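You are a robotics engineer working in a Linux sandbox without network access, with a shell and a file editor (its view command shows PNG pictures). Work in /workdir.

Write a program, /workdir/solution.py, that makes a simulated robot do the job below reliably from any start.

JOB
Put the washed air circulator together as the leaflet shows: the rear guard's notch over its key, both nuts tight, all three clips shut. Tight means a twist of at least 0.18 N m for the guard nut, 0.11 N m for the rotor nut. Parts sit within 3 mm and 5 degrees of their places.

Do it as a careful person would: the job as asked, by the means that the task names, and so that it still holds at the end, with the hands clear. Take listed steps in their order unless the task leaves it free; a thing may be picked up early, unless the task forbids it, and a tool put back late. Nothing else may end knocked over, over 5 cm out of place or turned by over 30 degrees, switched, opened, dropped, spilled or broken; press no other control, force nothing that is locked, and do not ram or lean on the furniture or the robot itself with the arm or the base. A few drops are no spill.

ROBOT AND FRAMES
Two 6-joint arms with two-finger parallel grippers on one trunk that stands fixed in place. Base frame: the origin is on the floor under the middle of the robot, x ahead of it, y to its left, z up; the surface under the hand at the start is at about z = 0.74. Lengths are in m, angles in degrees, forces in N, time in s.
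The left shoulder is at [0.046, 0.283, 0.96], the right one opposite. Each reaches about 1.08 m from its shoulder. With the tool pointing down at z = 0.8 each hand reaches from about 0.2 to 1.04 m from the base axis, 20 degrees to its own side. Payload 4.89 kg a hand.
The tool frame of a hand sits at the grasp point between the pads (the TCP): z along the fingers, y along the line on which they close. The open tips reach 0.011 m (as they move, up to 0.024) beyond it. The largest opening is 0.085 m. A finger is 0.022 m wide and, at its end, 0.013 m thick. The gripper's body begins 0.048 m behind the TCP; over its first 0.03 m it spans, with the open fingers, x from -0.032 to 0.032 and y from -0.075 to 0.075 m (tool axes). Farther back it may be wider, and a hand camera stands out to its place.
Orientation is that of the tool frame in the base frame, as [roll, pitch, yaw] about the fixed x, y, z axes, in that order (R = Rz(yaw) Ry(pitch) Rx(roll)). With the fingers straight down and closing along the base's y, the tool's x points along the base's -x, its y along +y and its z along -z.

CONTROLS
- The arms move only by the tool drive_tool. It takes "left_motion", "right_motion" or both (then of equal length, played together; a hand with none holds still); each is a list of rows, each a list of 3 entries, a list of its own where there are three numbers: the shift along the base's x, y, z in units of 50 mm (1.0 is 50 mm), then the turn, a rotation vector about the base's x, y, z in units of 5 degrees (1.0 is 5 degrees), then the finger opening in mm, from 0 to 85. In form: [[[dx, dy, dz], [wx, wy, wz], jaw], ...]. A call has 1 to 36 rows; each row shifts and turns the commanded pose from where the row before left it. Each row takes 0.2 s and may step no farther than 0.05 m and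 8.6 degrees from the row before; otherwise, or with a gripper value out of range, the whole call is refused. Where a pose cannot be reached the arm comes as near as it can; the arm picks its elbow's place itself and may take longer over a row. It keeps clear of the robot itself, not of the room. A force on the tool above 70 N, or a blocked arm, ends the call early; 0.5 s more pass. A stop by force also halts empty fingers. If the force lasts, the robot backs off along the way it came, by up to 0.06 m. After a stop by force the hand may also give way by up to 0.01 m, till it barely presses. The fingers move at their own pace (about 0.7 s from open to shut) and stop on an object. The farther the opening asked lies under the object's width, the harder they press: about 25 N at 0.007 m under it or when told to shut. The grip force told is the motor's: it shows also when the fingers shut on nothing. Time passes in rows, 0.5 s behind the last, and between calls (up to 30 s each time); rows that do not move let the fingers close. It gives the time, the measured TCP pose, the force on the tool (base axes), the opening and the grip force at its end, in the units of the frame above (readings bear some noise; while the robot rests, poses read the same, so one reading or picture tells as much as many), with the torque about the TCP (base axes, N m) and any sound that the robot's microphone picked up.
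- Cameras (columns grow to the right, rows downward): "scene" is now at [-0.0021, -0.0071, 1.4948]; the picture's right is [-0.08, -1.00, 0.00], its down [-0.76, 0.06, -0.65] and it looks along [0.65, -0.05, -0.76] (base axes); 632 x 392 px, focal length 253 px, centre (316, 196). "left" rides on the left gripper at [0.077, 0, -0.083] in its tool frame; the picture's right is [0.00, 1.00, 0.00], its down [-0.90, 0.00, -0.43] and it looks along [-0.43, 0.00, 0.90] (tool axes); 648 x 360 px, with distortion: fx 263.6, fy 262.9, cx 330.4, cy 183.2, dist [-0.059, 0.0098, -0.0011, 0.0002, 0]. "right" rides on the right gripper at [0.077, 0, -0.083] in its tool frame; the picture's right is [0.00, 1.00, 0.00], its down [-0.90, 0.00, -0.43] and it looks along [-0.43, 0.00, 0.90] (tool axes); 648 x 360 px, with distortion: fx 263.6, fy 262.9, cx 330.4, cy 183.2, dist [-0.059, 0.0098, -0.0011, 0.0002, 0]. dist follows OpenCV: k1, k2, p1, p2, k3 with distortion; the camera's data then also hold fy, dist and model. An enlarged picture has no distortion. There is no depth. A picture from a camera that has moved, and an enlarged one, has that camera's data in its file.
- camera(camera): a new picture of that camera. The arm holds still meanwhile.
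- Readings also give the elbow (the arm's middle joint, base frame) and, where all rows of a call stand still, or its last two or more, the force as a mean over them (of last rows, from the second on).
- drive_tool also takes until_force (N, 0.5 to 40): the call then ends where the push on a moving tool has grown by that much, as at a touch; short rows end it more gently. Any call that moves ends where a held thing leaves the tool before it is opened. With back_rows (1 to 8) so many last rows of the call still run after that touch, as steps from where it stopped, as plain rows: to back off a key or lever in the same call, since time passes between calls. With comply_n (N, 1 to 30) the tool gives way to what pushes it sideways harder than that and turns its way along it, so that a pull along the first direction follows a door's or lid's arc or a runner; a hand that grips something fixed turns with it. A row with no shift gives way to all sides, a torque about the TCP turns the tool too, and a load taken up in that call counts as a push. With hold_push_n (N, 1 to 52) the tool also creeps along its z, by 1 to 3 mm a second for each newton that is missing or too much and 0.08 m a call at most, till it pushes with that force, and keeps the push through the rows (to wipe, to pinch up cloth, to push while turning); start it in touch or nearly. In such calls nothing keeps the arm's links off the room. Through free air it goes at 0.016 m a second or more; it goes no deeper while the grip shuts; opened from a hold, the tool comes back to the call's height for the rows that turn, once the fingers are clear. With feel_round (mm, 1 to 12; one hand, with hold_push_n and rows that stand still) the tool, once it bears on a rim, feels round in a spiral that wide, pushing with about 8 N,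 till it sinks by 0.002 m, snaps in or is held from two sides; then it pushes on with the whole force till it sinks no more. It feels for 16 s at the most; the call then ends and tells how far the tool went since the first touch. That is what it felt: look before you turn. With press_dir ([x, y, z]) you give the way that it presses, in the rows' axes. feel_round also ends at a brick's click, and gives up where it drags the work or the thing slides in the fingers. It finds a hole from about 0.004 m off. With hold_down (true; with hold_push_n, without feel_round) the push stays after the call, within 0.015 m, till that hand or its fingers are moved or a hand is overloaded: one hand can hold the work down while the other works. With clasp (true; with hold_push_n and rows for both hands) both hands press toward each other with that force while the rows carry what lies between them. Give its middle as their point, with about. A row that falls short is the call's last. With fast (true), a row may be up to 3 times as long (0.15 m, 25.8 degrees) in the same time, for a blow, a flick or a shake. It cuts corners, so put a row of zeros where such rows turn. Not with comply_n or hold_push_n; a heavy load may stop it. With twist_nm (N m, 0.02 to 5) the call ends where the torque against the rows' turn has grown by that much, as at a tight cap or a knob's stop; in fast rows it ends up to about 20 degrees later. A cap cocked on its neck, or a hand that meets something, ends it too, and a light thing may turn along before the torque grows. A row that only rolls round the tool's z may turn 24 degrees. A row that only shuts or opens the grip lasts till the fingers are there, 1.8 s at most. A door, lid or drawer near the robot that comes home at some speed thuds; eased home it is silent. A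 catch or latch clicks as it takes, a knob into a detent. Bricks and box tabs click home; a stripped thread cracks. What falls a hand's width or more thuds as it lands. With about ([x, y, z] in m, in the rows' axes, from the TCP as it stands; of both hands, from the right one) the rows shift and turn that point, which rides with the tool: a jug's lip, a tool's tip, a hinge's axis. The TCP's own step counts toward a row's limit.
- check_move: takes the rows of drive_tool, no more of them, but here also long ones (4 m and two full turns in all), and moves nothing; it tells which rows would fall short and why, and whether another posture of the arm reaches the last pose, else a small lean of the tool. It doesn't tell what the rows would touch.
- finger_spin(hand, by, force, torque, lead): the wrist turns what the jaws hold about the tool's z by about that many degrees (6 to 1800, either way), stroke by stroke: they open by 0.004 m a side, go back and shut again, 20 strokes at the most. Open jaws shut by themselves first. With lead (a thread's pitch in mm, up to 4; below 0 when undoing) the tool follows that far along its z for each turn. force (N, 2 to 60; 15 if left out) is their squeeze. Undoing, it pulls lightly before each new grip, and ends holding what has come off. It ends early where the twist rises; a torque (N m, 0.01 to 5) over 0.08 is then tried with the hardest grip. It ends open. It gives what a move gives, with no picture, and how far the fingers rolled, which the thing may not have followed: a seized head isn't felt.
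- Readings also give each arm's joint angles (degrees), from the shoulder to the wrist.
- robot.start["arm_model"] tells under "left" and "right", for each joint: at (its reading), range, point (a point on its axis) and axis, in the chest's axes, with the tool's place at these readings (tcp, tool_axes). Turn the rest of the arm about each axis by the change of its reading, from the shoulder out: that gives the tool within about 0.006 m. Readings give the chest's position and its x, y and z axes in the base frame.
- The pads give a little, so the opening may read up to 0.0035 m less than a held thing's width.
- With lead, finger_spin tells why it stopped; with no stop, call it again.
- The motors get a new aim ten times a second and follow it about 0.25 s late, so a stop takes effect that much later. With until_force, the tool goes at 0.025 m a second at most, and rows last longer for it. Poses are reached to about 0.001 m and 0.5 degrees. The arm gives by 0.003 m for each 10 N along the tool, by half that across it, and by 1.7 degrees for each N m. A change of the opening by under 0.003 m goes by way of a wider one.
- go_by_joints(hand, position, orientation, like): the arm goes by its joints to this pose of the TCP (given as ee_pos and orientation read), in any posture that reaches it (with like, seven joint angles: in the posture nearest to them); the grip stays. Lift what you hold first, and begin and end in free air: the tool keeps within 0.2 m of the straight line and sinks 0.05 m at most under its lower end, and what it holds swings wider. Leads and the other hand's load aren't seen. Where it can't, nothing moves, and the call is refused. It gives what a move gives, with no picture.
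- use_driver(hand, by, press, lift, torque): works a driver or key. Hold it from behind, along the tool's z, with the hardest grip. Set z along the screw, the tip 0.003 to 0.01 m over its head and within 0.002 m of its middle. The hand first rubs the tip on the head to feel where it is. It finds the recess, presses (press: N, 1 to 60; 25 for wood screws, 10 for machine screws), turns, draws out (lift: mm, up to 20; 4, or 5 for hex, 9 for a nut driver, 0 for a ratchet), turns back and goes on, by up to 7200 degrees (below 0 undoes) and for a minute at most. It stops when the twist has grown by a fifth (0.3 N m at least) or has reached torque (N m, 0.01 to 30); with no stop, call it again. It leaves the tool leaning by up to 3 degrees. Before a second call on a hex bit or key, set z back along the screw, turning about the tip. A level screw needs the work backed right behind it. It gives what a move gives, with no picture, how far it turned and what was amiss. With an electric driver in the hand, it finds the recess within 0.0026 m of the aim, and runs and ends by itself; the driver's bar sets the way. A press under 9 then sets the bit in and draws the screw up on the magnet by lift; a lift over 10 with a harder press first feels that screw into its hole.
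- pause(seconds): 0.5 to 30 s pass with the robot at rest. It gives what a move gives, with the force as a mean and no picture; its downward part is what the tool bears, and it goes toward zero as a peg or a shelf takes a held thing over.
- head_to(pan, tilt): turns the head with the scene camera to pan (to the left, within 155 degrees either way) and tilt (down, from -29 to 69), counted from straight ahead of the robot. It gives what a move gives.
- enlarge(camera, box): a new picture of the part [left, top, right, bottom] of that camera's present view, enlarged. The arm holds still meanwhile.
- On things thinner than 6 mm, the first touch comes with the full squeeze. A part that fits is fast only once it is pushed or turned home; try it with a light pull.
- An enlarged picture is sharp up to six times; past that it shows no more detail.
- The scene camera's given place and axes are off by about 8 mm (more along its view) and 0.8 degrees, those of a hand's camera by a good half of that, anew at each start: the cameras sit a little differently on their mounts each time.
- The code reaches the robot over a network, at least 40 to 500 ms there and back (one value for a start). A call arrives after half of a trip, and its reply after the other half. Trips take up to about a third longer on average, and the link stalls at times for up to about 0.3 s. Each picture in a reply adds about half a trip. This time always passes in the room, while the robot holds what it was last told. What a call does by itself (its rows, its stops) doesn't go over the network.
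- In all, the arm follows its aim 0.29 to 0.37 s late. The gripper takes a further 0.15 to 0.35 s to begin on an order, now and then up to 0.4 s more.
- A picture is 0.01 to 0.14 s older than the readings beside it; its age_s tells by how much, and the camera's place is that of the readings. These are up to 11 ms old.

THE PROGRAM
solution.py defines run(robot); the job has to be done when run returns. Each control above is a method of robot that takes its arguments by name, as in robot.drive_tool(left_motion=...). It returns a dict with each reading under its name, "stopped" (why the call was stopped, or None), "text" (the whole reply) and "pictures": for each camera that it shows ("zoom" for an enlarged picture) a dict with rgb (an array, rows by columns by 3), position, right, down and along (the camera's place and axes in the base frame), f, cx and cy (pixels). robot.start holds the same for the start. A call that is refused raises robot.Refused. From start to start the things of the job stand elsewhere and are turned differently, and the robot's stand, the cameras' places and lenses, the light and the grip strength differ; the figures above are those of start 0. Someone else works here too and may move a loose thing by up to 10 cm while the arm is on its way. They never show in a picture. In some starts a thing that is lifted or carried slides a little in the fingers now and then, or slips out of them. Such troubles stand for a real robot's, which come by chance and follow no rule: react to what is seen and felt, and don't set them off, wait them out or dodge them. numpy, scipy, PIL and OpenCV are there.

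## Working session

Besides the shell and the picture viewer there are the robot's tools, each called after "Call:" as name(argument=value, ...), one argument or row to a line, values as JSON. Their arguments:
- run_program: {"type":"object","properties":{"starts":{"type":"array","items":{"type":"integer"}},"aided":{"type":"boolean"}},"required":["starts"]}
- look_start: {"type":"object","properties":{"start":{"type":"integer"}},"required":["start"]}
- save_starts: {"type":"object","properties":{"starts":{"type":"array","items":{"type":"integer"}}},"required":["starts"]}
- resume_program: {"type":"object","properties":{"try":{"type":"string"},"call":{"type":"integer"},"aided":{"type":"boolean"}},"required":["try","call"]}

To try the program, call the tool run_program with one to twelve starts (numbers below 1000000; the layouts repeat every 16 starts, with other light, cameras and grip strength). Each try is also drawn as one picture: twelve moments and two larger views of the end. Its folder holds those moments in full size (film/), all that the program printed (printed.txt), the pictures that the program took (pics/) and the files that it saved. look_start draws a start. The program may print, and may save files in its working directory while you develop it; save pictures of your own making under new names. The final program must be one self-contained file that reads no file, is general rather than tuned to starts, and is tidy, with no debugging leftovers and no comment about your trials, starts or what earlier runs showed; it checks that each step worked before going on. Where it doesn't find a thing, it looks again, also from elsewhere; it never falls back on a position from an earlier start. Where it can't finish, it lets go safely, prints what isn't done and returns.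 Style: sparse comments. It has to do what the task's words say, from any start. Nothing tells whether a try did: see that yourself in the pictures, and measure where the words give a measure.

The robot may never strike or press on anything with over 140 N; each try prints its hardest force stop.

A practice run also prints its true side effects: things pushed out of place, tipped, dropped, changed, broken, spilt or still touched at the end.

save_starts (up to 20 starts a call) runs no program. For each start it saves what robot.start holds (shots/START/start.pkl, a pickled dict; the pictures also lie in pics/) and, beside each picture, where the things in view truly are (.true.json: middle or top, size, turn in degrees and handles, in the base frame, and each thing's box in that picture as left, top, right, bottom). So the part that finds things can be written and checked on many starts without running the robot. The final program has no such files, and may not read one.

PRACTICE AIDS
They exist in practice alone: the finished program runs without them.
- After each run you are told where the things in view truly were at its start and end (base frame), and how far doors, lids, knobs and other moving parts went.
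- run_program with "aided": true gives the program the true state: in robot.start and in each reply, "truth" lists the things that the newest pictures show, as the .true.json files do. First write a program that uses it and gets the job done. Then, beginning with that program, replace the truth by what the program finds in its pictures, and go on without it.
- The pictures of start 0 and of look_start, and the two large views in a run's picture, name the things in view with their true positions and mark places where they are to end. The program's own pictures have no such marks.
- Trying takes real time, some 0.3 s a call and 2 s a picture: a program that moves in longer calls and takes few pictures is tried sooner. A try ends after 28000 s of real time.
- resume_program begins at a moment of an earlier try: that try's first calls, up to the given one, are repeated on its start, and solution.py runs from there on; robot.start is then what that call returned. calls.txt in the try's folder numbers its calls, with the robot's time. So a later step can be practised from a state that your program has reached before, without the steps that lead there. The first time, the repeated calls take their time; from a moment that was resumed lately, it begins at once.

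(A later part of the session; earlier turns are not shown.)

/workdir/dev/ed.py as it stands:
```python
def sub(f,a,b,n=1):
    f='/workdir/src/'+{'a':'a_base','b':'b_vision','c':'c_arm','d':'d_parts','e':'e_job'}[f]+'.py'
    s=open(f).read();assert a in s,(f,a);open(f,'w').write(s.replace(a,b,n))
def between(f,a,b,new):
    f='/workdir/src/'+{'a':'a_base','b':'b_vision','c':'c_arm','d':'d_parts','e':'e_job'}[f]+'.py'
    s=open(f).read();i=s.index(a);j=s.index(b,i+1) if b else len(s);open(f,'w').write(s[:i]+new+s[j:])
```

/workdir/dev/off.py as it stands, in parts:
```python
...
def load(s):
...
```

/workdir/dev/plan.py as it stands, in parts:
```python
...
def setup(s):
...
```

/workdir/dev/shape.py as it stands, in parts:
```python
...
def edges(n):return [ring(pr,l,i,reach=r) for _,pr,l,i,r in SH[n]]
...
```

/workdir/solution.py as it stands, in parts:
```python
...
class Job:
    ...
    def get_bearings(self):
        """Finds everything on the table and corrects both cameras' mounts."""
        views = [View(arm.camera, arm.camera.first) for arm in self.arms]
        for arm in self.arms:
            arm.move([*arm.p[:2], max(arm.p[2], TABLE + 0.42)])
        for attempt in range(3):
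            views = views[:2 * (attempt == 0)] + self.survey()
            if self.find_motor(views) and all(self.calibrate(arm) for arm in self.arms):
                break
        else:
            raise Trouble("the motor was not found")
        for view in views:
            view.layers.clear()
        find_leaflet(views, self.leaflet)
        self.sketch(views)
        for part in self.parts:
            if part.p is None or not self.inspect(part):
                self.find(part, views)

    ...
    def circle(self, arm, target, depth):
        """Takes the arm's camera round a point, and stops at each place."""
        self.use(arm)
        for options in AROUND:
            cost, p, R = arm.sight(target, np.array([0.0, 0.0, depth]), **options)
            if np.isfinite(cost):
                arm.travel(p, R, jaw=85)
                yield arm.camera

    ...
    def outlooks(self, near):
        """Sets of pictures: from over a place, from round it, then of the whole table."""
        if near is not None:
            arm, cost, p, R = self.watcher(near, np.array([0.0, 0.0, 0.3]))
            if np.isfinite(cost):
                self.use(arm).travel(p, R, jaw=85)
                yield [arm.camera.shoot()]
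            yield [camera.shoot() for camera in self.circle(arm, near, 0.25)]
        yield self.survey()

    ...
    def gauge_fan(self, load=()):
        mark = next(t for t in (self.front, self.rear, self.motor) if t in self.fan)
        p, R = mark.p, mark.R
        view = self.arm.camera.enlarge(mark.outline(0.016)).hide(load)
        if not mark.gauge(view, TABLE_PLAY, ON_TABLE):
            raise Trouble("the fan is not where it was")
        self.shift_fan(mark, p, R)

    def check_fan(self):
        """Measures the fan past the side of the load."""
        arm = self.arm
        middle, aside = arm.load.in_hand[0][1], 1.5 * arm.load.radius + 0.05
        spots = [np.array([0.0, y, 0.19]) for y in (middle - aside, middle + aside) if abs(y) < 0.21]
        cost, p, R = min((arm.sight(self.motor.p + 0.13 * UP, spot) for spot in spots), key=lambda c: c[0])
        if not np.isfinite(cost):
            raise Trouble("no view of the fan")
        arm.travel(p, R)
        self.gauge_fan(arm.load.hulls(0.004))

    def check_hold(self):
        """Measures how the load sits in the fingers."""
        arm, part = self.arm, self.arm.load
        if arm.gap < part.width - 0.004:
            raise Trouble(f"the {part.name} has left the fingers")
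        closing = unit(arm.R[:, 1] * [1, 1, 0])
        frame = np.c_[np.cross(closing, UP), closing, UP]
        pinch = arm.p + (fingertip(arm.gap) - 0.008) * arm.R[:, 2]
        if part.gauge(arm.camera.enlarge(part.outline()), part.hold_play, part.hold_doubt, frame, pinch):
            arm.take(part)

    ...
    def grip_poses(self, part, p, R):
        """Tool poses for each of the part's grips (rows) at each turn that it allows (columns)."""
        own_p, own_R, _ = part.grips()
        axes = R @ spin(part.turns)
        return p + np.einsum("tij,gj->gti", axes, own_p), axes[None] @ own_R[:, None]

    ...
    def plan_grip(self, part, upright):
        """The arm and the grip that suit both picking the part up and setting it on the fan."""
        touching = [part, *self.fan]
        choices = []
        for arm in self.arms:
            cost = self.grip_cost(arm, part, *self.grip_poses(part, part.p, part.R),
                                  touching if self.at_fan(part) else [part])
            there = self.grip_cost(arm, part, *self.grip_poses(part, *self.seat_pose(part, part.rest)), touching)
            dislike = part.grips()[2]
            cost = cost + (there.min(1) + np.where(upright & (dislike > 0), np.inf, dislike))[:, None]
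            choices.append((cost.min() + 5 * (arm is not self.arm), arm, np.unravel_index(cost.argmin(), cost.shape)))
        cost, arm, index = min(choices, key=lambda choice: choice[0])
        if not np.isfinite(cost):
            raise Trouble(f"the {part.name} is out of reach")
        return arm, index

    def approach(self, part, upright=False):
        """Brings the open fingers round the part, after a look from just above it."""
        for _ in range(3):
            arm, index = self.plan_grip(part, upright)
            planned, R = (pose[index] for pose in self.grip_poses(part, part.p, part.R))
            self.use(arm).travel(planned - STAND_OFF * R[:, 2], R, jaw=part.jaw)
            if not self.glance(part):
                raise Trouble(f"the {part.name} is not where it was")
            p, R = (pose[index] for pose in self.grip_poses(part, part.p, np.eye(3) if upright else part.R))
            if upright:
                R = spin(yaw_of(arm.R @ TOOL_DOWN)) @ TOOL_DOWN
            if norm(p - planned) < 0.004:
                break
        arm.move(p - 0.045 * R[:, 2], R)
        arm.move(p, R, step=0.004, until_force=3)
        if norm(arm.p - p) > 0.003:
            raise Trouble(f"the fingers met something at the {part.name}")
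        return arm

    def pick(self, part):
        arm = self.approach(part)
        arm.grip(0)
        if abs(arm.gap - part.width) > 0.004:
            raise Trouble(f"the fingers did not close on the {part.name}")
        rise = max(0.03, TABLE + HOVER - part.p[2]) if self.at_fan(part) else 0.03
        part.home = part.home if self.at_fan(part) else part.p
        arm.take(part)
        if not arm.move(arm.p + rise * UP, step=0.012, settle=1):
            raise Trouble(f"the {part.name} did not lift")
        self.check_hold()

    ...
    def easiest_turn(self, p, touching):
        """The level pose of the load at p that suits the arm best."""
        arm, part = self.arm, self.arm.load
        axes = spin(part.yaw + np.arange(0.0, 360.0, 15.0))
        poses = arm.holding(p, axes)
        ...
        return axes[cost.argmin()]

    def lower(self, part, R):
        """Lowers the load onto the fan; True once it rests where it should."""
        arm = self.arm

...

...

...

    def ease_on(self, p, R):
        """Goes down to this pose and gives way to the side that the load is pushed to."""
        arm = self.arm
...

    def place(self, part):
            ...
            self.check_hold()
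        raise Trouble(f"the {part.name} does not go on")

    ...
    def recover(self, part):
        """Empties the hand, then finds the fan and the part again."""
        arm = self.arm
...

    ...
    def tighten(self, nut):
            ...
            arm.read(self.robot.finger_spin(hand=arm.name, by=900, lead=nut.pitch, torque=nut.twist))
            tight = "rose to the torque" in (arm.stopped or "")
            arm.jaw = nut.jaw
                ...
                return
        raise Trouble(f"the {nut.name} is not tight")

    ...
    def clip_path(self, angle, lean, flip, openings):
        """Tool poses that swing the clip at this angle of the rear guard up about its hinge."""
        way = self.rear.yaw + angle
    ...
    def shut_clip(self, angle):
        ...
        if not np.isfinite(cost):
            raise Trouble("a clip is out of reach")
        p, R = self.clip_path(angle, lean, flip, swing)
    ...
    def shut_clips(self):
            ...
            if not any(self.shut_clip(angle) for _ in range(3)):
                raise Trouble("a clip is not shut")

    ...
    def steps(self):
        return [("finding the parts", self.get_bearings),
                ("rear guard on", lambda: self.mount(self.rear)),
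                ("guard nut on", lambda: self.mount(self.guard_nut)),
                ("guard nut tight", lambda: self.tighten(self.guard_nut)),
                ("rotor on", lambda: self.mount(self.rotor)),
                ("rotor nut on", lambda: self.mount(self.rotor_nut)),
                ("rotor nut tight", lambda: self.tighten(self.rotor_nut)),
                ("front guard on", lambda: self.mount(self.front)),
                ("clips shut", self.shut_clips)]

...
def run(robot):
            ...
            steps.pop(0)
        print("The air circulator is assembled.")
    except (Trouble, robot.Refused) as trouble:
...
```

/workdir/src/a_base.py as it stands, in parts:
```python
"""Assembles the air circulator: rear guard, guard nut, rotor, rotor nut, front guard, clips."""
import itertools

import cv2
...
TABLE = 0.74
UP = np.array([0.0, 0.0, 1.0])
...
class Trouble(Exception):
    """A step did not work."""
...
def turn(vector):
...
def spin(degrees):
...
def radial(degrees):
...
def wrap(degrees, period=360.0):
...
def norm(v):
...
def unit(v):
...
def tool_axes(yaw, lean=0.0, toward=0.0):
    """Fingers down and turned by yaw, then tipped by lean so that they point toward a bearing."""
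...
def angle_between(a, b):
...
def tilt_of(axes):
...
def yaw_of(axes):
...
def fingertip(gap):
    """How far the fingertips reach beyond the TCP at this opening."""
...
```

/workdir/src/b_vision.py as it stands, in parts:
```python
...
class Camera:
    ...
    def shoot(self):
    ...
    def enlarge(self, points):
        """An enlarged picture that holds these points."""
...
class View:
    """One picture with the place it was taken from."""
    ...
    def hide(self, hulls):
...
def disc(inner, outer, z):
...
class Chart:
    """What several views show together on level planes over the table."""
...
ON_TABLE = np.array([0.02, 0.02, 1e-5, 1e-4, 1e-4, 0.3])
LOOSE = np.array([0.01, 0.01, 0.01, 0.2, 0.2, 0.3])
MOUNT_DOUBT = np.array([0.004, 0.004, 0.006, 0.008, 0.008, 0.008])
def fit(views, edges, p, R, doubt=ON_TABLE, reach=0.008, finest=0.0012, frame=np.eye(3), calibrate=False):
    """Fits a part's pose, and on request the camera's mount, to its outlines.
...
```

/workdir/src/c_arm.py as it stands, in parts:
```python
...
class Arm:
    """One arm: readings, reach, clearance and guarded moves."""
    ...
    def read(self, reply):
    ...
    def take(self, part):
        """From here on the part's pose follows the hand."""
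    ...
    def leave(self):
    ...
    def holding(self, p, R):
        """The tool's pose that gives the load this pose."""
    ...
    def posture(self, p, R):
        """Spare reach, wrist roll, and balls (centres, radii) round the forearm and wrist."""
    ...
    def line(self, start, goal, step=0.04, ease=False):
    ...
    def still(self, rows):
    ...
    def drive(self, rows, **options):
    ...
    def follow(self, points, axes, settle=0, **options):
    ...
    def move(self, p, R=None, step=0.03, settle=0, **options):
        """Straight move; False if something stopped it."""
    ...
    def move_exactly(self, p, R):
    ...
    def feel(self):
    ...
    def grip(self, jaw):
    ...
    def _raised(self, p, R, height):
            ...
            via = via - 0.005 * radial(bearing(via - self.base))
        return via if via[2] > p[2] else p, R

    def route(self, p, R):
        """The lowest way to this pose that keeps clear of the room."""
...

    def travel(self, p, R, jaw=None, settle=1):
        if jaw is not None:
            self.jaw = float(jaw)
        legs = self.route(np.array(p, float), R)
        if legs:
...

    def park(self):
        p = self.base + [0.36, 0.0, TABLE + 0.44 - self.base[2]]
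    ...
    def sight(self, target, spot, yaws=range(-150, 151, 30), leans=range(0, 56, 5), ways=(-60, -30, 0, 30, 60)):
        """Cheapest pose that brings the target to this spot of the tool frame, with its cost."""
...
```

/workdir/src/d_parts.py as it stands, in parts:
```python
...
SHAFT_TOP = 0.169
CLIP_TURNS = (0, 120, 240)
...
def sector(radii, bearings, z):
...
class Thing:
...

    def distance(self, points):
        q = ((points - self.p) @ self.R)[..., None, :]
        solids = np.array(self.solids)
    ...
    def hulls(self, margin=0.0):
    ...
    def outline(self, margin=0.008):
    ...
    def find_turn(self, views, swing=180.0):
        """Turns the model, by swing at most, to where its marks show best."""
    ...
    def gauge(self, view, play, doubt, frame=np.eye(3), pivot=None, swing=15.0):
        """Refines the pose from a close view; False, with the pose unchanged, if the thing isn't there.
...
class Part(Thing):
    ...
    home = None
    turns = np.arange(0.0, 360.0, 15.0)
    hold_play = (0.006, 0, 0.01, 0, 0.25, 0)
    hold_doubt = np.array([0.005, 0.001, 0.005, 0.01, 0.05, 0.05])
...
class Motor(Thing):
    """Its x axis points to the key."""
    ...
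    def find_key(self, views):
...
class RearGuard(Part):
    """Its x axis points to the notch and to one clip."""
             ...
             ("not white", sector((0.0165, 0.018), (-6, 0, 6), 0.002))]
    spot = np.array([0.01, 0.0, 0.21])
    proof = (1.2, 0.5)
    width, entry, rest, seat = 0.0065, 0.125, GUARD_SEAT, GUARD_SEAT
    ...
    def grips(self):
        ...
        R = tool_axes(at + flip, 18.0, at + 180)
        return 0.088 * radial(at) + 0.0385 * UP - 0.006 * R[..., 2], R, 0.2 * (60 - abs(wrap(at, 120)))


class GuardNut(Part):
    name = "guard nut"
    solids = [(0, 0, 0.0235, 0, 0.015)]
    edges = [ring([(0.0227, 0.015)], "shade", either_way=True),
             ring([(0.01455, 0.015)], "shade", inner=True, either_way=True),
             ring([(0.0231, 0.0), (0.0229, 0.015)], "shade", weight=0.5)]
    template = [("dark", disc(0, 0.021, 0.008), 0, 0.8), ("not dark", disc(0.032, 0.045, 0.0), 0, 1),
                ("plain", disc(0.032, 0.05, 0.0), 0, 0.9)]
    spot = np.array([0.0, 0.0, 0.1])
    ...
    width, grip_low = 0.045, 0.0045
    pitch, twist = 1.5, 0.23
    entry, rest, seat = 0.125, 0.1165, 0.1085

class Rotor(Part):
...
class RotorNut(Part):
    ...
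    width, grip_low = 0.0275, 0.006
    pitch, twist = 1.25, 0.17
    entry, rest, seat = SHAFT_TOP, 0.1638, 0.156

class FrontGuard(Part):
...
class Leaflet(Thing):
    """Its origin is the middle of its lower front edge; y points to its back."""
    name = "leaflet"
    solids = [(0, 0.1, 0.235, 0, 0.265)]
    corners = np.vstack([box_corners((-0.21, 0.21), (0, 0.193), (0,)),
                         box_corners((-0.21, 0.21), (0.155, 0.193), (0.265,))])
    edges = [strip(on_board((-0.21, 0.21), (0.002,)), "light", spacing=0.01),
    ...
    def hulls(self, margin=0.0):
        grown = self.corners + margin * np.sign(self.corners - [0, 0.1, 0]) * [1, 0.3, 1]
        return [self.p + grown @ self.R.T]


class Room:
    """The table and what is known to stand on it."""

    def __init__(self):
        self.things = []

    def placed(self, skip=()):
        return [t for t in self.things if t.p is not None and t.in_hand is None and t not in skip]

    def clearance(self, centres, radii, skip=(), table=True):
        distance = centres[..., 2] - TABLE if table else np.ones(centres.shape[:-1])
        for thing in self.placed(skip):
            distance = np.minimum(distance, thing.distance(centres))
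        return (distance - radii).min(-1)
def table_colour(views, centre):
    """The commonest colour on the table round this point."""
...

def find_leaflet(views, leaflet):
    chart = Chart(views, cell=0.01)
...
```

View /workdir/pics/m.png

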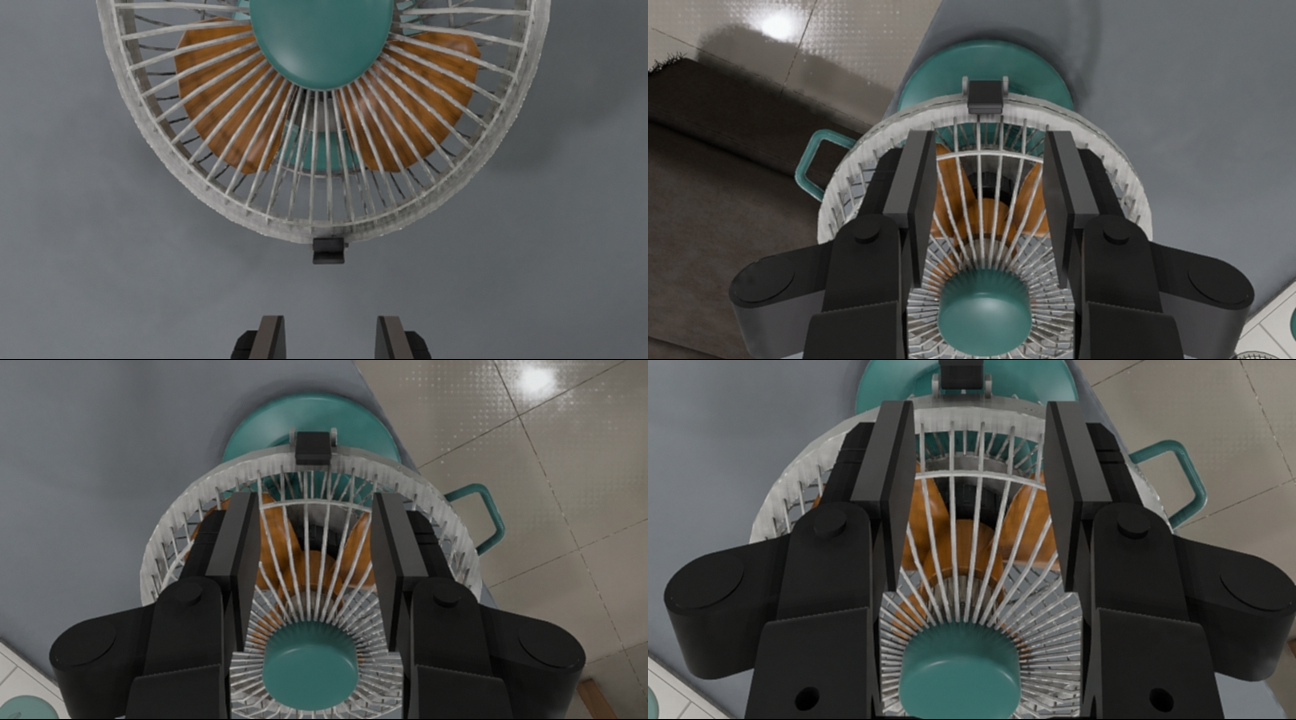

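```bash
cd /workdir && cp -r src src_v1 && cat > /tmp/e.py <<'EOF'
exec(open('/workdir/dev/ed.py').read())
sub('a','import itertools\n','import contextlib\nimport itertools\n')
sub('b','LOOSE = np.array','LEVEL = np.array([0.01, 0.01, 0.01, 1e-4, 1e-4, 0.3])\nLOOSE = np.array')
between('c','    def route(self, p, R):','    def travel(','''    def _advance(self, start, goal, need):
        """The last clear pose within reach on the straight way from start; the goal itself if all is clear."""
        points, axes = self.line(start, goal, 0.012)
        spare, roll, _, _ = self.posture(points, axes)
        least = min(0.002, self.posture(self.p, self.R)[0] - 0.001)
        good = np.cumprod((spare > least) & (abs(roll) < 173) & (self.clearance(points, axes) >= need)).sum()
        return goal if good == len(points) else (points[good - 1], axes[good - 1]) if good else start

    def _is_clear(self, way, need):
        return all(self._advance(a, b, need) is b for a, b in zip(way, way[1:]))

    def _plain_ways(self, start, goal):
        yield [start, goal]
        for back in (0.0, 0.08):
            ends = [(p - back * R[:, 2], R) for p, R in (start, goal)]
            for height in np.arange(TABLE + 0.1, TABLE + 0.52, 0.04):
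                way = [start, ends[0], *(self._raised(*end, height) for end in ends), ends[1], goal]
                yield [start] + [b for a, b in zip(way, way[1:]) if b is goal or norm(b[0] - a[0]) > 1e-6]

    def _winding_ways(self, start, goal, need):
        """Ways through two random trees that grow from both ends."""
        random = np.random.default_rng(0)
        trees = [[start]], [[goal]]
        for i in range(240):
            tree = trees[i % 2]
            branch = tree[random.integers(len(tree))]
            aim = branch[-1][0] + random.normal(0.04 * UP, 0.06), turn(random.normal(0, 0.15, 3)) @ branch[0][1]
            tip = self._advance(branch[-1], aim, need)
            if norm(tip[0] - branch[-1][0]) > 0.01:
                tree.append(branch + [tip])
                other = max(trees[1 - i % 2], key=lambda b: 2 * b[-1][0][2] - norm(b[-1][0] - tip[0]))
                if self._is_clear([tip, other[-1]], need):
                    way = tree[-1] + other[::-1]
                    yield self._shortened(way[::-1] if i % 2 else way, need)

    def _shortened(self, way, need):
        if len(way) < 3:
            return way
        far = next((k for k in range(len(way) - 1, 1, -1) if self._is_clear([way[0], way[k]], need)), 1)
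        return way[:1] + self._shortened(way[far:], need)

    def route(self, p, R):
        """Poses along a way to this pose that keeps clear of the room."""
        start, goal = (self.p, self.R), (p, R)
        ends = min(self.clearance(*start), self.clearance(*goal)) - 0.002
        for need in sorted({min(ends, margin) for margin in (0.02, 0.012, 0.007)}, reverse=True):
            for way in itertools.chain(self._plain_ways(start, goal), self._winding_ways(start, goal, need)):
                if self._is_clear(way, need):
                    return way
        raise Trouble(f"there is no clear way for the {self.name} arm")

''')
between('c','        legs = self.route(np.array(p, float), R)','    def park(','''        way = self.route(np.array(p, float), R)
        step = 0.025 if self.load else 0.045
        points, axes = map(np.concatenate, zip(*(self.line(a, b, step, True) for a, b in zip(way, way[1:]))))
        if not self.follow(points, axes, settle):
            raise Trouble(f"the {self.name} arm was stopped: {self.stopped}")

''')
sub('c','''        return via if via[2] > p[2] else p, R''','''        return via if via[2] > p[2] else p, R''')

sub('d','''    def distance(self, points):
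        q = ((points''','''    @contextlib.contextmanager
    def imagined_at(self, p, R):
        kept, self.p, self.R = (self.p, self.R), p, R
        yield
        self.p, self.R = kept

    def distance(self, points):
        q = ((points''')
sub('d','''    turns = np.arange(0.0, 360.0, 15.0)
''','''    turns = np.arange(0.0, 360.0, 10.0)
    fan_doubt = LOOSE
''')
sub('d','''    pitch, twist = 1.5, 0.23
''','''    pitch, twist = 1.5, 0.21
    fan_doubt = LEVEL
''')
sub('d','''    pitch, twist = 1.25, 0.17
''','''    pitch, twist = 1.25, 0.15
    fan_doubt = LEVEL
    hold_play = (0.006, 0, 0.01, 0, 0, 0)
    hold_doubt = LEVEL
''')
sub('d','''    spot = np.array([0.01, 0.0, 0.21])
''','''    on_motor = [("white", disc(0.084, 0.092, 0.146), 0, 0.5), ("teal", disc(0.05, 0.07, 0.012), 0, 0.5),
                ("not white", disc(0.1, 0.115, 0.146), 0.1, 0.8)]
    spot = np.array([0.01, 0.0, 0.21])
''')
sub('d','''        return 0.088 * radial(at) + 0.0385 * UP - 0.006 * R[..., 2], R, 0.2 * (60 - abs(wrap(at, 120)))
''','''        return 0.088 * radial(at) + 0.0385 * UP - 0.006 * R[..., 2], R, 0.2 * (60 - abs(wrap(at, 120)))

    def follow_clips(self, view, swing):
        self.find_turn([view], swing)
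        self.R = fit([view], self.clips, self.p, self.R, ON_TABLE * [0.005, 0.005, 1, 1, 1, 1], 0.003)[1]

    def hook_seen(self, view, angle):
        """How much of this clip's dark hook shows on the front guard's flange."""
        hook = sector((0.0895, 0.0905, 0.0915), angle + np.arange(-3.0, 4.0), 0.051)
        return np.nan_to_num(view.seen("dark", self.p + hook @ self.R.T)).mean()
''')
sub('d','''    solids = [(0, 0.1, 0.235, 0, 0.265)]
''','''    solids = [(0, 0.1, 0.235, 0, 0.265)]
    home = None
''')
between('d','def find_leaflet(',None,'')
sub('d','''        return [self.p + grown @ self.R.T]
''','''        return [self.p + grown @ self.R.T]

    def locate(self, views):
        chart = Chart(views, cell=0.01)
        score, yaw = max((chart.score(self.template, yaw).max(), yaw) for yaw in range(0, 360, 4))
        if score < 0.12:
            return False
        _, p = chart.peaks(chart.score(self.template, yaw), 1)[0]
        self.p, self.R = fit(views, self.edges, p, spin(yaw), reach=0.016, finest=0.004)[:2]
        return True

    def grips(self):
        """Tool poses that pinch the middle of the top edge."""
        R = self.R @ tool_axes(np.array([0.0, 180.0]), 30.0, -90.0)
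        return np.tile(self.p + self.R @ [0.0, 0.147, 0.252], (2, 1)), R
''')
EOF
python3 /tmp/e.py
cat > src/e_job.py <<'EOF'
# ---------------------------------------------------------------- the job

STATIONS = [(0.48, 0.25, 1.25, 0), (0.64, 0.16, 1.25, 10), (0.74, 0.3, 1.22, 10)]
AROUND = [dict(yaws=[0]), dict(yaws=[-100]), dict(yaws=[-30], leans=range(25, 56, 5), ways=[-60, -45, -30]),
          dict(yaws=[30], leans=range(25, 56, 5), ways=[60, 45, 30]), dict(yaws=[100])]
TABLE_PLAY = (0.015, 0.015, 0, 0, 0, 0)
FAN_PLAY = (0.004, 0.004, 0.012, 0, 0, 0)
STAND_OFF = 0.07
HOVER = 0.197
AWKWARD = 70.0
TRIES = 7


class Job:
    def __init__(self, robot):
        self.robot, self.room = robot, Room()
        self.arms = [Arm(robot, name, self.room) for name in ("left", "right")]
        self.arm = self.arms[0]
        self.motor, self.leaflet = Motor(), Leaflet()
        self.parts = [RearGuard(), GuardNut(), Rotor(), RotorNut(), FrontGuard()]
        self.rear, self.guard_nut, self.rotor, self.rotor_nut, self.front = self.parts
        self.room.things = [self.motor, self.leaflet, *self.parts]
        self.fan = [self.motor]

    def use(self, arm):
        for other in self.arms:
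            if other is not arm:
                other.park()
        self.arm = arm
        return arm

    # ------------------------------------------------------------ finding and measuring

    def survey(self):
        views = []
        for arm in self.arms:
            arm.park()
        for x, y, z, lean in STATIONS:
            for arm in self.arms:
                arm.travel([x, y * arm.side, z], tool_axes(0.0, lean, 0.0))
                views.append(arm.camera.shoot())
        return views

    def candidates(self, template, views, skip, count=3):
        """The likeliest places on the table for a template; known things other than those skipped hide the view."""
        hidden = [hull for other in self.room.placed(skip) for hull in other.hulls(0.003)]
        chart = Chart(views, hidden)
        peaks = chart.peaks(chart.score(template), count, max(0.04, skip[0].radius))
        return [p for score, p in peaks if score > 0.08]

    def get_bearings(self):
        """Finds everything on the table and corrects both cameras' mounts."""
        views = [View(arm.camera, arm.camera.first) for arm in self.arms]
        for thing in self.room.things:
            thing.p, thing.R = None, np.eye(3)
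        for arm in self.arms:
            arm.move([*arm.p[:2], max(arm.p[2], TABLE + 0.42)])
        views += self.survey()
        self.find_motor(views)
        for arm in self.arms:
            self.calibrate(arm)
        if not self.leaflet.locate(views):
            raise Trouble("the leaflet was not found")
        self.leaflet.home = self.leaflet.p
        for part in (self.front, self.rotor, self.rear, self.guard_nut, self.rotor_nut):
            part.p = next(iter(self.candidates(part.template, views, [part], 1)), None)
        for part in self.parts:
            self.find(part, views)

    def find_motor(self, views):
        """Also takes the table's colour round the motor as each camera's grey, and finds the leaflet roughly."""
        own = [[view for view in views if view.camera is arm.camera] for arm in self.arms]
        for arm, seen in zip(self.arms, own):
            arm.camera.grey = np.median([view.rgb for view in seen], (0, 1, 2)).astype(np.float32)
        places = self.candidates(self.motor.template, views, [self.motor], 1)
        if not places:
            raise Trouble("the motor was not found")
        self.motor.p = places[0]
        for arm, seen in zip(self.arms, own):
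            arm.camera.grey = table_colour(seen, self.motor.p)
        for view in views:
            view.layers.clear()
        if not self.leaflet.locate(views):
            raise Trouble("the leaflet was not found")

    def circle(self, arm, target, depth):
        """Takes the arm's camera round a point, and stops at each place."""
        self.use(arm)
        for options in AROUND:
            cost, p, R = arm.sight(target, np.array([0.0, 0.0, depth]), **options)
            if np.isfinite(cost):
                arm.travel(p, R, jaw=85)
                yield arm.camera

    def calibrate(self, arm):
        """Measures the bare motor, its key and the camera's mount from several sides."""
        motor = self.motor
        views = [camera.enlarge(motor.outline(0.012)) for camera in self.circle(arm, motor.p + 0.125 * UP, 0.12)]
        if len(views) < 3:
            raise Trouble("the motor cannot be seen from enough sides")
        p, _, shares, fix = fit(views, motor.edges[:2], motor.p, motor.R, reach=0.016, calibrate=True)
        if shares.min() < 0.5:
            raise Trouble("the motor is not where it was")
        arm.camera.fix = fix
        motor.p = fit(views, motor.edges, p, motor.R, reach=0.002)[0]
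        if not motor.find_key(views):
            raise Trouble("the motor's key was not found")

    def at_fan(self, part):
        return part.p[2] > TABLE + 0.08

    def glance(self, part, swing=15.0):
        """Measures a part from where the hand is."""
        view = self.arm.camera.enlarge(part.outline(0.016))
        if self.at_fan(part):
            return part.gauge(view, FAN_PLAY, part.fan_doubt, swing=swing)
        return part.gauge(view, TABLE_PLAY, ON_TABLE, swing=swing)

    def look_at(self, target, spot):
        """Brings the camera that suits best to where the target is at this spot of its tool frame."""
        choices = [(arm, *arm.sight(target, spot)) for arm in self.arms]
        arm, cost, p, R = min(choices, key=lambda choice: choice[1] + 10 * (choice[0] is not self.arm))
        if np.isfinite(cost):
            self.use(arm).travel(p, R, jaw=85)
        return np.isfinite(cost)

    def inspect(self, part):
        return self.look_at(part.p + part.height / 2 * UP, part.spot) and self.glance(part, 180.0)

    def outlooks(self, near):
        """Sets of pictures: from over a place, from round it, then of the whole table."""
        if near is not None:
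            near = np.append(near[:2], TABLE)
            if self.look_at(near, np.array([0.0, 0.0, 0.36])):
                yield [self.arm.camera.shoot()]
            yield [camera.shoot() for camera in self.circle(self.arm, near, 0.3)]
        yield self.survey()

    def find(self, part, views=None):
        near = part.p
        if near is not None and self.inspect(part):
            return
        part.p = None
        for views in itertools.chain([views], self.outlooks(near)):
            for p in self.candidates(part.template, views, [part]) if views else ():
                part.p, part.R = p, np.eye(3)
                if self.inspect(part):
                    return
                part.p = None
        raise Trouble(f"the {part.name} was not found")

    def mark(self):
        """The piece by which the fan is measured."""
        return next(thing for thing in (self.front, self.rear, self.motor) if thing in self.fan)

    def centre_fan(self, p):
        for thing in self.fan:
            thing.p = np.append(p[:2], thing.p[2])

    def gauge_fan(self, hidden=(), swing=15.0):
        """Measures the fan from where the hand is; gives the picture, or None if the fan is not there."""
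        mark = self.mark()
        view = self.arm.camera.enlarge((self.rear if mark is self.front else mark).outline(0.016)).hide(hidden)
        if not mark.gauge(view, TABLE_PLAY, ON_TABLE, swing=swing):
            return None
        self.centre_fan(mark.p)
        if mark is self.front:
            self.rear.follow_clips(view, swing)
        return view

    def inspect_fan(self, swing=15.0):
        mark = self.mark()
        spot = mark.spot if mark is self.motor else self.rear.spot
        return self.gauge_fan(swing=swing) if self.look_at(self.motor.p + 0.13 * UP, spot) else None

    def find_fan(self):
        bare = self.mark() is self.motor
        template = self.motor.template if bare else self.rear.on_motor
        before = self.motor.p
        searches = (self.candidates(template, views, self.fan) for views in self.outlooks(before))
        for p in itertools.chain([before], itertools.chain.from_iterable(searches)):
            self.centre_fan(p)
            if self.inspect_fan(180.0):
                break
            self.centre_fan(before)
        else:
            raise Trouble("the fan was not found")
        if bare:
            self.calibrate(self.arm)

    def check_fan(self):
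        """Measures the fan past the side of the load."""
        arm, before = self.arm, self.motor.p
        middle, aside = arm.load.in_hand[0][1], 1.5 * arm.load.radius + 0.05
        spots = [np.array([0.0, y, 0.19]) for y in (middle - aside, middle + aside) if abs(y) < 0.21]
        cost, p, R = min((arm.sight(self.motor.p + 0.13 * UP, spot) for spot in spots), key=lambda c: c[0])
        if not np.isfinite(cost):
            raise Trouble("there is no view of the fan")
        arm.travel(p, R)
        if not self.gauge_fan(arm.load.hulls(0.004)):
            raise Trouble("the fan is not where it was")
        if self.mark() is self.motor and norm(self.motor.p - before) > 0.004:
            raise Trouble("the motor has moved and its key may have turned")

    def check_hold(self):
        """Measures how the load sits in the fingers."""
        arm, part = self.arm, self.arm.load
        if arm.gap < part.width - 0.004:
            raise Trouble(f"the {part.name} has left the fingers")
        closing = unit(arm.R[:, 1] * [1, 1, 0])
        frame = np.c_[np.cross(closing, UP), closing, UP]
        pinch = arm.p + (fingertip(arm.gap) - 0.008) * arm.R[:, 2]
        if part.gauge(arm.camera.enlarge(part.outline()), part.hold_play, part.hold_doubt, frame, pinch):
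            arm.take(part)

    # ------------------------------------------------------------ picking up and setting down

    def grip_poses(self, part, p, R):
        """Tool poses for each of the part's grips (rows) at each turn that it allows (columns)."""
        own_p, own_R, _ = part.grips()
        axes = R @ spin(part.turns)
        return p + np.einsum("tij,gj->gti", axes, own_p), axes[None] @ own_R[:, None]

    def grip_cost(self, arm, p, R, jaw, touching):
        options = dict(gap=jaw / 1000, touching=touching, with_load=False)
        return arm.cost(p, R, **options) + 0.3 * arm.cost(p - STAND_OFF * R[..., 2], R, **options)

    def seat_pose(self, part):
        return self.motor.p + part.rest * UP, self.motor.R if part is self.rear else np.eye(3)

    def plan_grip(self, part, target, upright=False):
        """The cost, the arm and the grip that suit both picking the part up and setting it down at the target."""
        def costs(arm, p, R):
            touching = [part, *self.fan] if p[2] > TABLE + 0.08 else [part]
            with part.imagined_at(p, R):
                return self.grip_cost(arm, *self.grip_poses(part, p, R), part.jaw, touching)

        dislike = part.grips()[2]
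        dislike = np.where(upright & (dislike > 0), np.inf, dislike)
        choices = []
        for arm in self.arms:
            cost = costs(arm, part.p, part.R) + (costs(arm, *target).min(1) + dislike)[:, None]
            choices.append((cost.min() + 5 * (arm is not self.arm), arm, np.unravel_index(cost.argmin(), cost.shape)))
        return min(choices, key=lambda choice: choice[0])

    def approach(self, part, target, upright=False):
        """Brings the open fingers round the part, after a look from just above it."""
        for _ in range(3):
            cost, arm, index = self.plan_grip(part, target, upright)
            if not np.isfinite(cost):
                raise Trouble(f"the {part.name} is out of reach")
            planned, R = (pose[index] for pose in self.grip_poses(part, part.p, part.R))
            self.use(arm).travel(planned - STAND_OFF * R[:, 2], R, jaw=part.jaw)
            if not self.glance(part):
                raise Trouble(f"the {part.name} is not where it was")
            p, R = (pose[index] for pose in self.grip_poses(part, part.p, part.R))
            if norm(p - planned) < 0.004:
                break
        arm.move(p - 0.045 * R[:, 2], R)
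        arm.move(p, R, step=0.004, until_force=3)
        if norm(arm.p - p) > 0.003:
            raise Trouble(f"the fingers met something at the {part.name}")
        return arm

    def pick(self, part, target):
        arm = self.approach(part, target)
        arm.grip(0)
        if abs(arm.gap - part.width) > 0.004:
            raise Trouble(f"the fingers did not close on the {part.name}")
        rise = max(0.03, TABLE + HOVER - part.p[2]) if self.at_fan(part) else 0.03
        part.home = part.home if self.at_fan(part) else part.p
        arm.take(part)
        if not arm.move(arm.p + rise * UP, step=0.012, settle=1):
            raise Trouble(f"the {part.name} did not lift")
        self.check_hold()

    def retreat(self):
        arm = self.arm
        arm.move(arm.p - STAND_OFF * arm.R[:, 2], step=0.02)

    def let_go(self):
        arm = self.arm
        jaw = arm.load.jaw
        arm.leave()
        arm.grip(jaw)
        self.retreat()

    def easiest_turn(self, p, touching):
        """The level pose of the load at p that suits the arm best."""
        arm, part = self.arm, self.arm.load
        axes = spin(part.yaw + np.arange(0.0, 360.0, 10.0))
        poses = arm.holding(p, axes)
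        cost = self.grip_cost(arm, *poses, part.jaw, touching) + 0.03 * angle_between(poses[1], arm.R)
        return axes[cost.argmin()]

    def set_down(self):
        """Sets the load down at its place on the table."""
        arm, part = self.arm, self.arm.load
        R = self.easiest_turn(part.home, [part])
        arm.travel(*arm.holding(part.home + 0.03 * UP, R))
        self.check_hold()
        arm.move(*arm.holding(part.home - 0.002 * UP, R), step=0.003, until_force=3)
        self.let_go()
        part.p, part.R = part.home, R

    # ------------------------------------------------------------ making room

    def effort(self, part):
        """What it will cost to mount the part from where it lies, once the rear guard is on."""
        with self.rear.imagined_at(*self.seat_pose(self.rear)):
            return self.plan_grip(part, self.seat_pose(part))[0]

    def free_place(self, part):
        """A bare spot of the table from which the part is easy to mount."""
        chart = Chart(self.survey(), cell=0.01)
        bare = chart.score([("plain", disc(0, part.radius + 0.04, 0.0), 0, 0.95)])[::4, ::4] > 0.99
        places = np.c_[chart.xy[::4, ::4][bare], np.full(bare.sum(), TABLE)]
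        room = self.room.clearance(places[:, None] + 0.01 * UP, part.radius, [part], table=False)
        stretch = np.min([abs(norm(places - arm.base) - 0.65) for arm in self.arms], 0)
        rank = norm(places - self.motor.p) + 2 * stretch - 3 * np.minimum(room, 0.12)
        for place in places[np.argsort(np.where(room > 0.03, rank, np.inf))[:min(12, (room > 0.03).sum())]]:
            with part.imagined_at(place, part.R):
                if self.effort(part) < AWKWARD / 2:
                    break
        else:
            raise Trouble(f"there is no free place for the {part.name}")
        return place, np.eye(3)

    def move_leaflet(self, goal):
        leaflet = self.leaflet
        for _ in range(3):
            if norm(goal - leaflet.p) < 0.012:
                return
            points, axes = leaflet.grips()
            costs = np.array([self.grip_cost(arm, points, axes, 60, [leaflet]) for arm in self.arms])
            if not np.isfinite(costs.min()):
                break
            side, flip = np.unravel_index(costs.argmin(), costs.shape)
            arm, p, R = self.use(self.arms[side]), points[flip], axes[flip]
            arm.travel(p - STAND_OFF * R[:, 2], R, jaw=60)
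            if arm.move(p, R, step=0.004, until_force=2):
                arm.grip(0)
                there = p + goal - leaflet.p
                if 0.0015 < arm.gap < 0.007 and arm.move(p + 0.007 * UP, R, step=0.002):
                    arm.move(there + 0.007 * UP, R, step=0.004, until_force=8)
                    arm.move([*arm.p[:2], p[2]], R, step=0.002)
                    leaflet.p = leaflet.p + (arm.p - p) * [1, 1, 0]
                arm.grip(60)
            self.retreat()
            leaflet.locate(self.survey())
        if norm(goal - leaflet.p) >= 0.012:
            raise Trouble("the leaflet could not be moved")

    def bring_near(self, part):
        """Takes a part to a better place; the leaflet stands aside meanwhile if it is in the arm's way."""
        leaflet, target = self.leaflet, self.free_place(part)
        aside = leaflet.home + 0.075 * leaflet.R[:, 1]
        with leaflet.imagined_at(aside, leaflet.R):
            helps = np.isfinite(self.plan_grip(part, target)[0])
        if helps and not np.isfinite(self.plan_grip(part, target)[0]):
            self.move_leaflet(aside)
        self.pick(part, target)
        part.home = target[0]
        self.set_down()
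        self.find(part)

    def make_room(self, part):
        if self.effort(part) > AWKWARD:
            self.bring_near(part)
        self.move_leaflet(self.leaflet.home)

    # ------------------------------------------------------------ mounting

    def lower(self, part, R):
        """Lowers the load onto the fan; True once it rests where it should."""
        arm = self.arm

        def pose(height):
            return arm.holding(self.motor.p + height * UP, R)

        def seated():
            return part.p[2] - TABLE < part.rest + 0.002 and tilt_of(part.R) < 3

        arm.travel(*pose(HOVER))
        self.check_hold()
        arm.move_exactly(*pose(max(part.entry, SHAFT_TOP) + 0.008))
        if part.entry < SHAFT_TOP:
            if not arm.move(*pose(part.entry + 0.008), step=0.004, until_force=3):
                return False
            self.check_hold()
        arm.move_exactly(*pose(part.entry + 0.004))
        if part is self.rear:
            self.ease_on(*pose(part.rest))
            self.check_hold()
            return seated()
        arm.move(*pose(part.rest - 0.002), step=0.002, until_force=3)
        if not seated():
            arm.drive(arm.still(3), hold_push_n=6, feel_round=3, press_dir=[0, 0, -1])
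            arm.move(arm.p - (part.p[2] - TABLE - part.rest + 0.002) * UP, step=0.002, until_force=3)
        return seated()

    def ease_on(self, p, R):
        """Goes down to this pose and gives way to the side that the load is pushed to."""
        arm = self.arm
        free = arm.feel()
        for _ in range(6):
            if arm.move(p, R, step=0.002, until_force=2):
                return
            push = (arm.feel() - free) * [1, 1, 0]
            if norm(push) > 0.7:
                p = p + 0.0007 * unit(push)
                arm.move([*p[:2], arm.p[2] + 0.0005], R)

    def place(self, part):
        arm = self.arm
        for _ in range(4):
            self.check_fan()
            R = self.motor.R if part is self.rear else self.easiest_turn(self.seat_pose(part)[0], self.fan)
            if self.lower(part, R):
                self.let_go()
                return
            arm.move(arm.p + (TABLE + HOVER - part.p[2]) * UP, step=0.008)
            self.check_hold()
        raise Trouble(f"the {part.name} does not go on")

    def sits(self, part):
        """Whether the part, as last measured, is at its place on the fan."""
        p, R = self.seat_pose(part)
        off = part.p - p
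        turned = abs(wrap(part.yaw - yaw_of(R))) if part is self.rear else 0.0
        return norm(off[:2]) < 0.003 and off[2] < 0.0025 and tilt_of(part.R) < 3 and turned < 3

    def mount(self, part):
        if not self.sits(part):
            if not np.isfinite(self.plan_grip(part, self.seat_pose(part))[0]):
                self.bring_near(part)
            self.pick(part, self.seat_pose(part))
            self.place(part)
            if not (self.glance(part) and self.sits(part)):
                raise Trouble(f"the {part.name} is not seen at its place")
        self.fan.append(part)
        part.R = spin(part.yaw)

    def spin_nut(self, nut, by):
        """Turns the nut and looks at it; True if the twist rose to the nut's torque."""
        arm = self.approach(nut, (nut.p, nut.R), upright=True)
        arm.read(self.robot.finger_spin(hand=arm.name, by=by, lead=float(np.sign(by)) * nut.pitch,
                                        torque=nut.twist if by > 0 else 0.4))
        firm = "rose to the torque" in (arm.stopped or "")
        arm.grip(nut.jaw)
        self.retreat()
        if not self.glance(nut):
            raise Trouble(f"the {nut.name} is not seen on the fan")
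        return firm

    def tighten(self, nut):
        for _ in range(6):
            if self.spin_nut(nut, 900):
                if nut.p[2] - TABLE < nut.seat + 0.003:
                    return
                self.spin_nut(nut, -900)
        raise Trouble(f"the {nut.name} is not tight")

    # ------------------------------------------------------------ clips

    def clip_path(self, angle, lean, flip):
        """Tool poses that swing the clip at this angle of the rear guard up about its hinge."""
        way = self.rear.yaw + angle
        R, out, a = tool_axes(way + flip, lean, way), radial(way), np.radians(np.arange(0.0, 89.0, 8.0))[:, None]
        tip = self.rear.p + 0.102 * out + 0.0315 * UP + 0.019 * (out * np.cos(a) + UP * np.sin(a))
        return tip - fingertip(0.016) * R[:, 2], np.tile(R, (len(a), 1, 1))

    def shut_clip(self, angle):
        choices = []
        for arm, lean, flip in itertools.product(self.arms, range(0, 31, 5), (0, 180)):
            p, R = self.clip_path(angle, lean, flip)
            cost = self.grip_cost(arm, p, R, 32, self.fan).max() + 2 * lean + 5 * (arm is not self.arm)
            choices.append((cost, arm, p, R))
        cost, arm, p, R = min(choices, key=lambda choice: choice[0])
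        if not np.isfinite(cost):
            raise Trouble("a clip is out of reach")
        self.use(arm).travel(p[0] - STAND_OFF * R[0, :, 2], R[0], jaw=32)
        arm.move(p[0] - 0.04 * R[0, :, 2], R[0])
        if arm.move(p[0], R[0], step=0.003, until_force=3):
            arm.grip(14)
            arm.follow(p[1:], R[1:], settle=2)
            arm.grip(32)
        self.retreat()

    def shut_clips(self):
        for _ in range(6):
            view = self.inspect_fan()
            if not view:
                raise Trouble("the fan is not where it was")
            hooks = {angle: self.rear.hook_seen(view, angle) for angle in CLIP_TURNS}
            angle = min(hooks, key=hooks.get)
            if hooks[angle] > 0.5:
                return
            self.shut_clip(angle)
        raise Trouble("a clip is not shut")

    # ------------------------------------------------------------ the whole

    def empty_hand(self):
        arm, part = self.arm, self.arm.load
        if part:
            arm.drive(arm.still(4))
            if arm.gap > part.width - 0.004:
                if norm((part.p - self.motor.p)[:2]) < 0.03 and part.p[2] < TABLE + HOVER - 0.005:
                    arm.move(arm.p + (TABLE + HOVER - part.p[2]) * UP, step=0.008)
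                self.set_down()
                return
            self.let_go()
            over_fan = norm((part.p - self.motor.p)[:2]) < 0.03
            part.p = self.seat_pose(part)[0] if over_fan else np.append(part.p[:2], TABLE)
            part.R = spin(part.yaw)
        elif arm.clearance(arm.p, arm.R) < 0.004:
            arm.grip(min(85.0, max(arm.jaw, 1000 * arm.gap + 16)))
            self.retreat()

    def recover(self, part):
        """Empties the hand, then finds the fan and the part again."""
        self.empty_hand()
        self.find_fan()
        if part and part not in self.fan:
            self.find(part)

    def persist(self, step, part=None):
        for attempt in range(TRIES):
            try:
                if attempt and step != self.get_bearings:
                    self.recover(part)
                return step(part) if part else step()
            except Trouble as trouble:
                if attempt == TRIES - 1:
                    raise
                print(f"Looking again, because {trouble}.")

    def steps(self):
        return [("finding the parts", self.get_bearings, None),
                *((f"{part.name} within reach", self.make_room, part) for part in self.parts[1:]),
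                ("rear guard on", self.mount, self.rear),
                ("guard nut on", self.mount, self.guard_nut),
                ("guard nut tight", self.tighten, self.guard_nut),
                ("rotor on", self.mount, self.rotor),
                ("rotor nut on", self.mount, self.rotor_nut),
                ("rotor nut tight", self.tighten, self.rotor_nut),
                ("front guard on", self.mount, self.front),
                ("clips shut", self.shut_clips, None)]

    def stand_clear(self):
        try:
            self.empty_hand()
            if self.leaflet.home is not None:
                self.move_leaflet(self.leaflet.home)
            for arm in self.arms:
                arm.park()
        except (Trouble, self.robot.Refused) as trouble:
            print(f"Clearing away is not done: {trouble}.")


def run(robot):
    job = Job(robot)
    steps = job.steps()
    try:
        while steps:
            job.persist(*steps[0][1:])
            steps.pop(0)
        print("The air circulator is assembled.")
    except (Trouble, robot.Refused) as trouble:
        print(f"Stopped, because {trouble}. Not done: {', '.join(step[0] for step in steps)}.")
    job.stand_clear()
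EOF
cat > dev/plan2.py <<'EOF'
__name__='x';exec(open('dev/plan.py').read())
for s in range(16):
    job=setup(s);out=[];t0=time.time()
    for part in job.parts:
        c,arm,ix=job.plan_grip(part,job.seat_pose(part));p,R=(a[ix] for a in job.grip_poses(part,part.p,part.R))
        out.append(f'{c:4.0f}{arm.name[0]} L{tilt_of(-R):2.0f}'+('' if part is job.rear else f' >{job.effort(part):4.0f}'))
    print(f'{s:2d}',*out,f'{time.time()-t0:.1f}s',sep=' | ')
EOF
python3 build.py && python3 dev/plan2.py
```

```text
 0 |    4l L18 |   14r L 5 > inf |   24l L20 > inf |    5r L 0 >   7 |   30r L25 >  31 | 5.0s
 1 |    5l L18 |   15l L10 > inf |   12r L 5 > inf |   33r L15 >  33 |    0l L 0 >   0 | 4.8s
 2 |    3l L18 |   14l L10 > inf |   17r L10 > inf |   10r L 5 >  11 |   10r L 5 >  10 | 4.9s
 3 |    2l L18 |   22l L15 > inf |   20r L15 > inf |    5l L 5 >   8 |    5r L 0 >   5 | 5.0s
 4 |    2l L18 |    4l L 0 > inf |   25r L20 > inf |    4l L 0 >  46 |    0l L 0 >   0 | 4.9s
 5 |    4l L18 |    9r L 0 > inf |   24r L15 > inf |    5r L 0 >   5 |   25r L20 >  33 | 4.7s
 6 |    8r L18 |    9r L 0 > inf |  infl L 0 > inf |   13l L10 >  23 |   40r L35 >  41 | 4.1s
 7 |    4l L18 |   10l L 5 > inf |   15r L10 > inf |   31l L30 >  35 |    5l L 5 >   5 | 4.4s
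 8 |    2l L18 |    4l L 0 > inf |   30r L25 > inf |    6l L 0 >  63 |   10l L10 >  10 | 4.4s
 9 |    3l L18 |   10l L 5 > inf |   20r L15 > inf |    0l L 0 >   1 |    0l L 0 >   0 | 4.7s
10 |    4l L18 |    9r L 0 > inf |   39r L30 > inf |    6r L 0 >  11 |   40r L35 >  40 | 4.7s
11 |    4l L18 |   10l L 5 > inf |   20r L15 > inf |   26l L25 >  48 |    0l L 0 >   0 | 4.7s
12 |    3l L18 |    4l L 0 > inf |   20r L15 > inf |    2l L 0 >  23 |    0l L 0 >   0 | 4.7s
13 |    4l L18 |    9r L 0 > inf |   30r L25 > inf |    5r L 0 >  12 |   35r L30 >  35 | 4.7s
14 |    4l L18 |    9r L 0 > inf |   89r L45 > inf |    5r L 0 >   5 |   51r L45 >  86 | 4.7s
15 |    8l L18 |   34l L20 > inf |   15r L10 > inf |   21l L20 >  52 |    5l L 5 >   5 | 4.7s
```

```bash
cd /workdir && cat > /tmp/e.py <<'EOF'
exec(open('/workdir/dev/ed.py').read())
sub('e',"touching = [part, *self.fan] if p[2]","touching = [part, self.rear, *self.fan] if p[2]")
EOF
python3 /tmp/e.py; python3 build.py && python3 dev/plan2.py
```

```text
 0 |    4l L18 |   14r L 5 >  14 |   24l L20 >  24 |    5r L 0 >   7 |   30r L25 >  31 | 4.3s
 1 |    5l L18 |   15l L10 >  21 |   12r L 5 >  12 |   33r L15 >  33 |    0l L 0 >   0 | 4.4s
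 2 |    3l L18 |   14l L10 >  15 |   17r L10 >  17 |   10r L 5 >  11 |   10r L 5 >  10 | 4.4s
 3 |    2l L18 |   22l L15 >  22 |   20r L15 >  20 |    5l L 5 >   8 |    5r L 0 >   5 | 4.3s
 4 |    2l L18 |    4l L 0 >  40 |   25r L20 >  25 |    4l L 0 >  46 |    0l L 0 >   0 | 4.4s
 5 |    4l L18 |    9r L 0 >  20 |   24r L15 >  24 |    5r L 0 >   5 |   25r L20 >  33 | 4.4s
 6 |    8r L18 |    9r L 0 >  10 |  infl L 0 > inf |   13l L10 >  23 |   40r L35 >  41 | 3.8s
 7 |    4l L18 |   10l L 5 >  16 |   15r L10 >  15 |   31l L30 >  35 |    5l L 5 >   5 | 4.1s
 8 |    2l L18 |    4l L 0 >   6 |   30r L25 >  30 |    6l L 0 >  63 |   10l L10 >  10 | 4.1s
 9 |    3l L18 |   10l L 5 >  19 |   20r L15 >  20 |    0l L 0 >   1 |    0l L 0 >   0 | 4.4s
10 |    4l L18 |    9r L 0 >   9 |   39r L30 >  62 |    6r L 0 >  11 |   40r L35 >  40 | 4.3s
11 |    4l L18 |   10l L 5 >  13 |   20r L15 >  20 |   26l L25 >  48 |    0l L 0 >   0 | 4.4s
12 |    3l L18 |    4l L 0 >   7 |   20r L15 >  20 |    2l L 0 >  23 |    0l L 0 >   0 | 4.4s
13 |    4l L18 |    9r L 0 >   9 |   30r L25 >  35 |    5r L 0 >  12 |   35r L30 >  35 | 4.4s
14 |    4l L18 |    9r L 0 >  10 |   89r L45 > inf |    5r L 0 >   5 |   51r L45 >  86 | 4.4s
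15 |    8l L18 |   34l L20 >  92 |   15r L10 >  15 |   21l L20 >  52 |    5l L 5 >   5 | 4.4s
```

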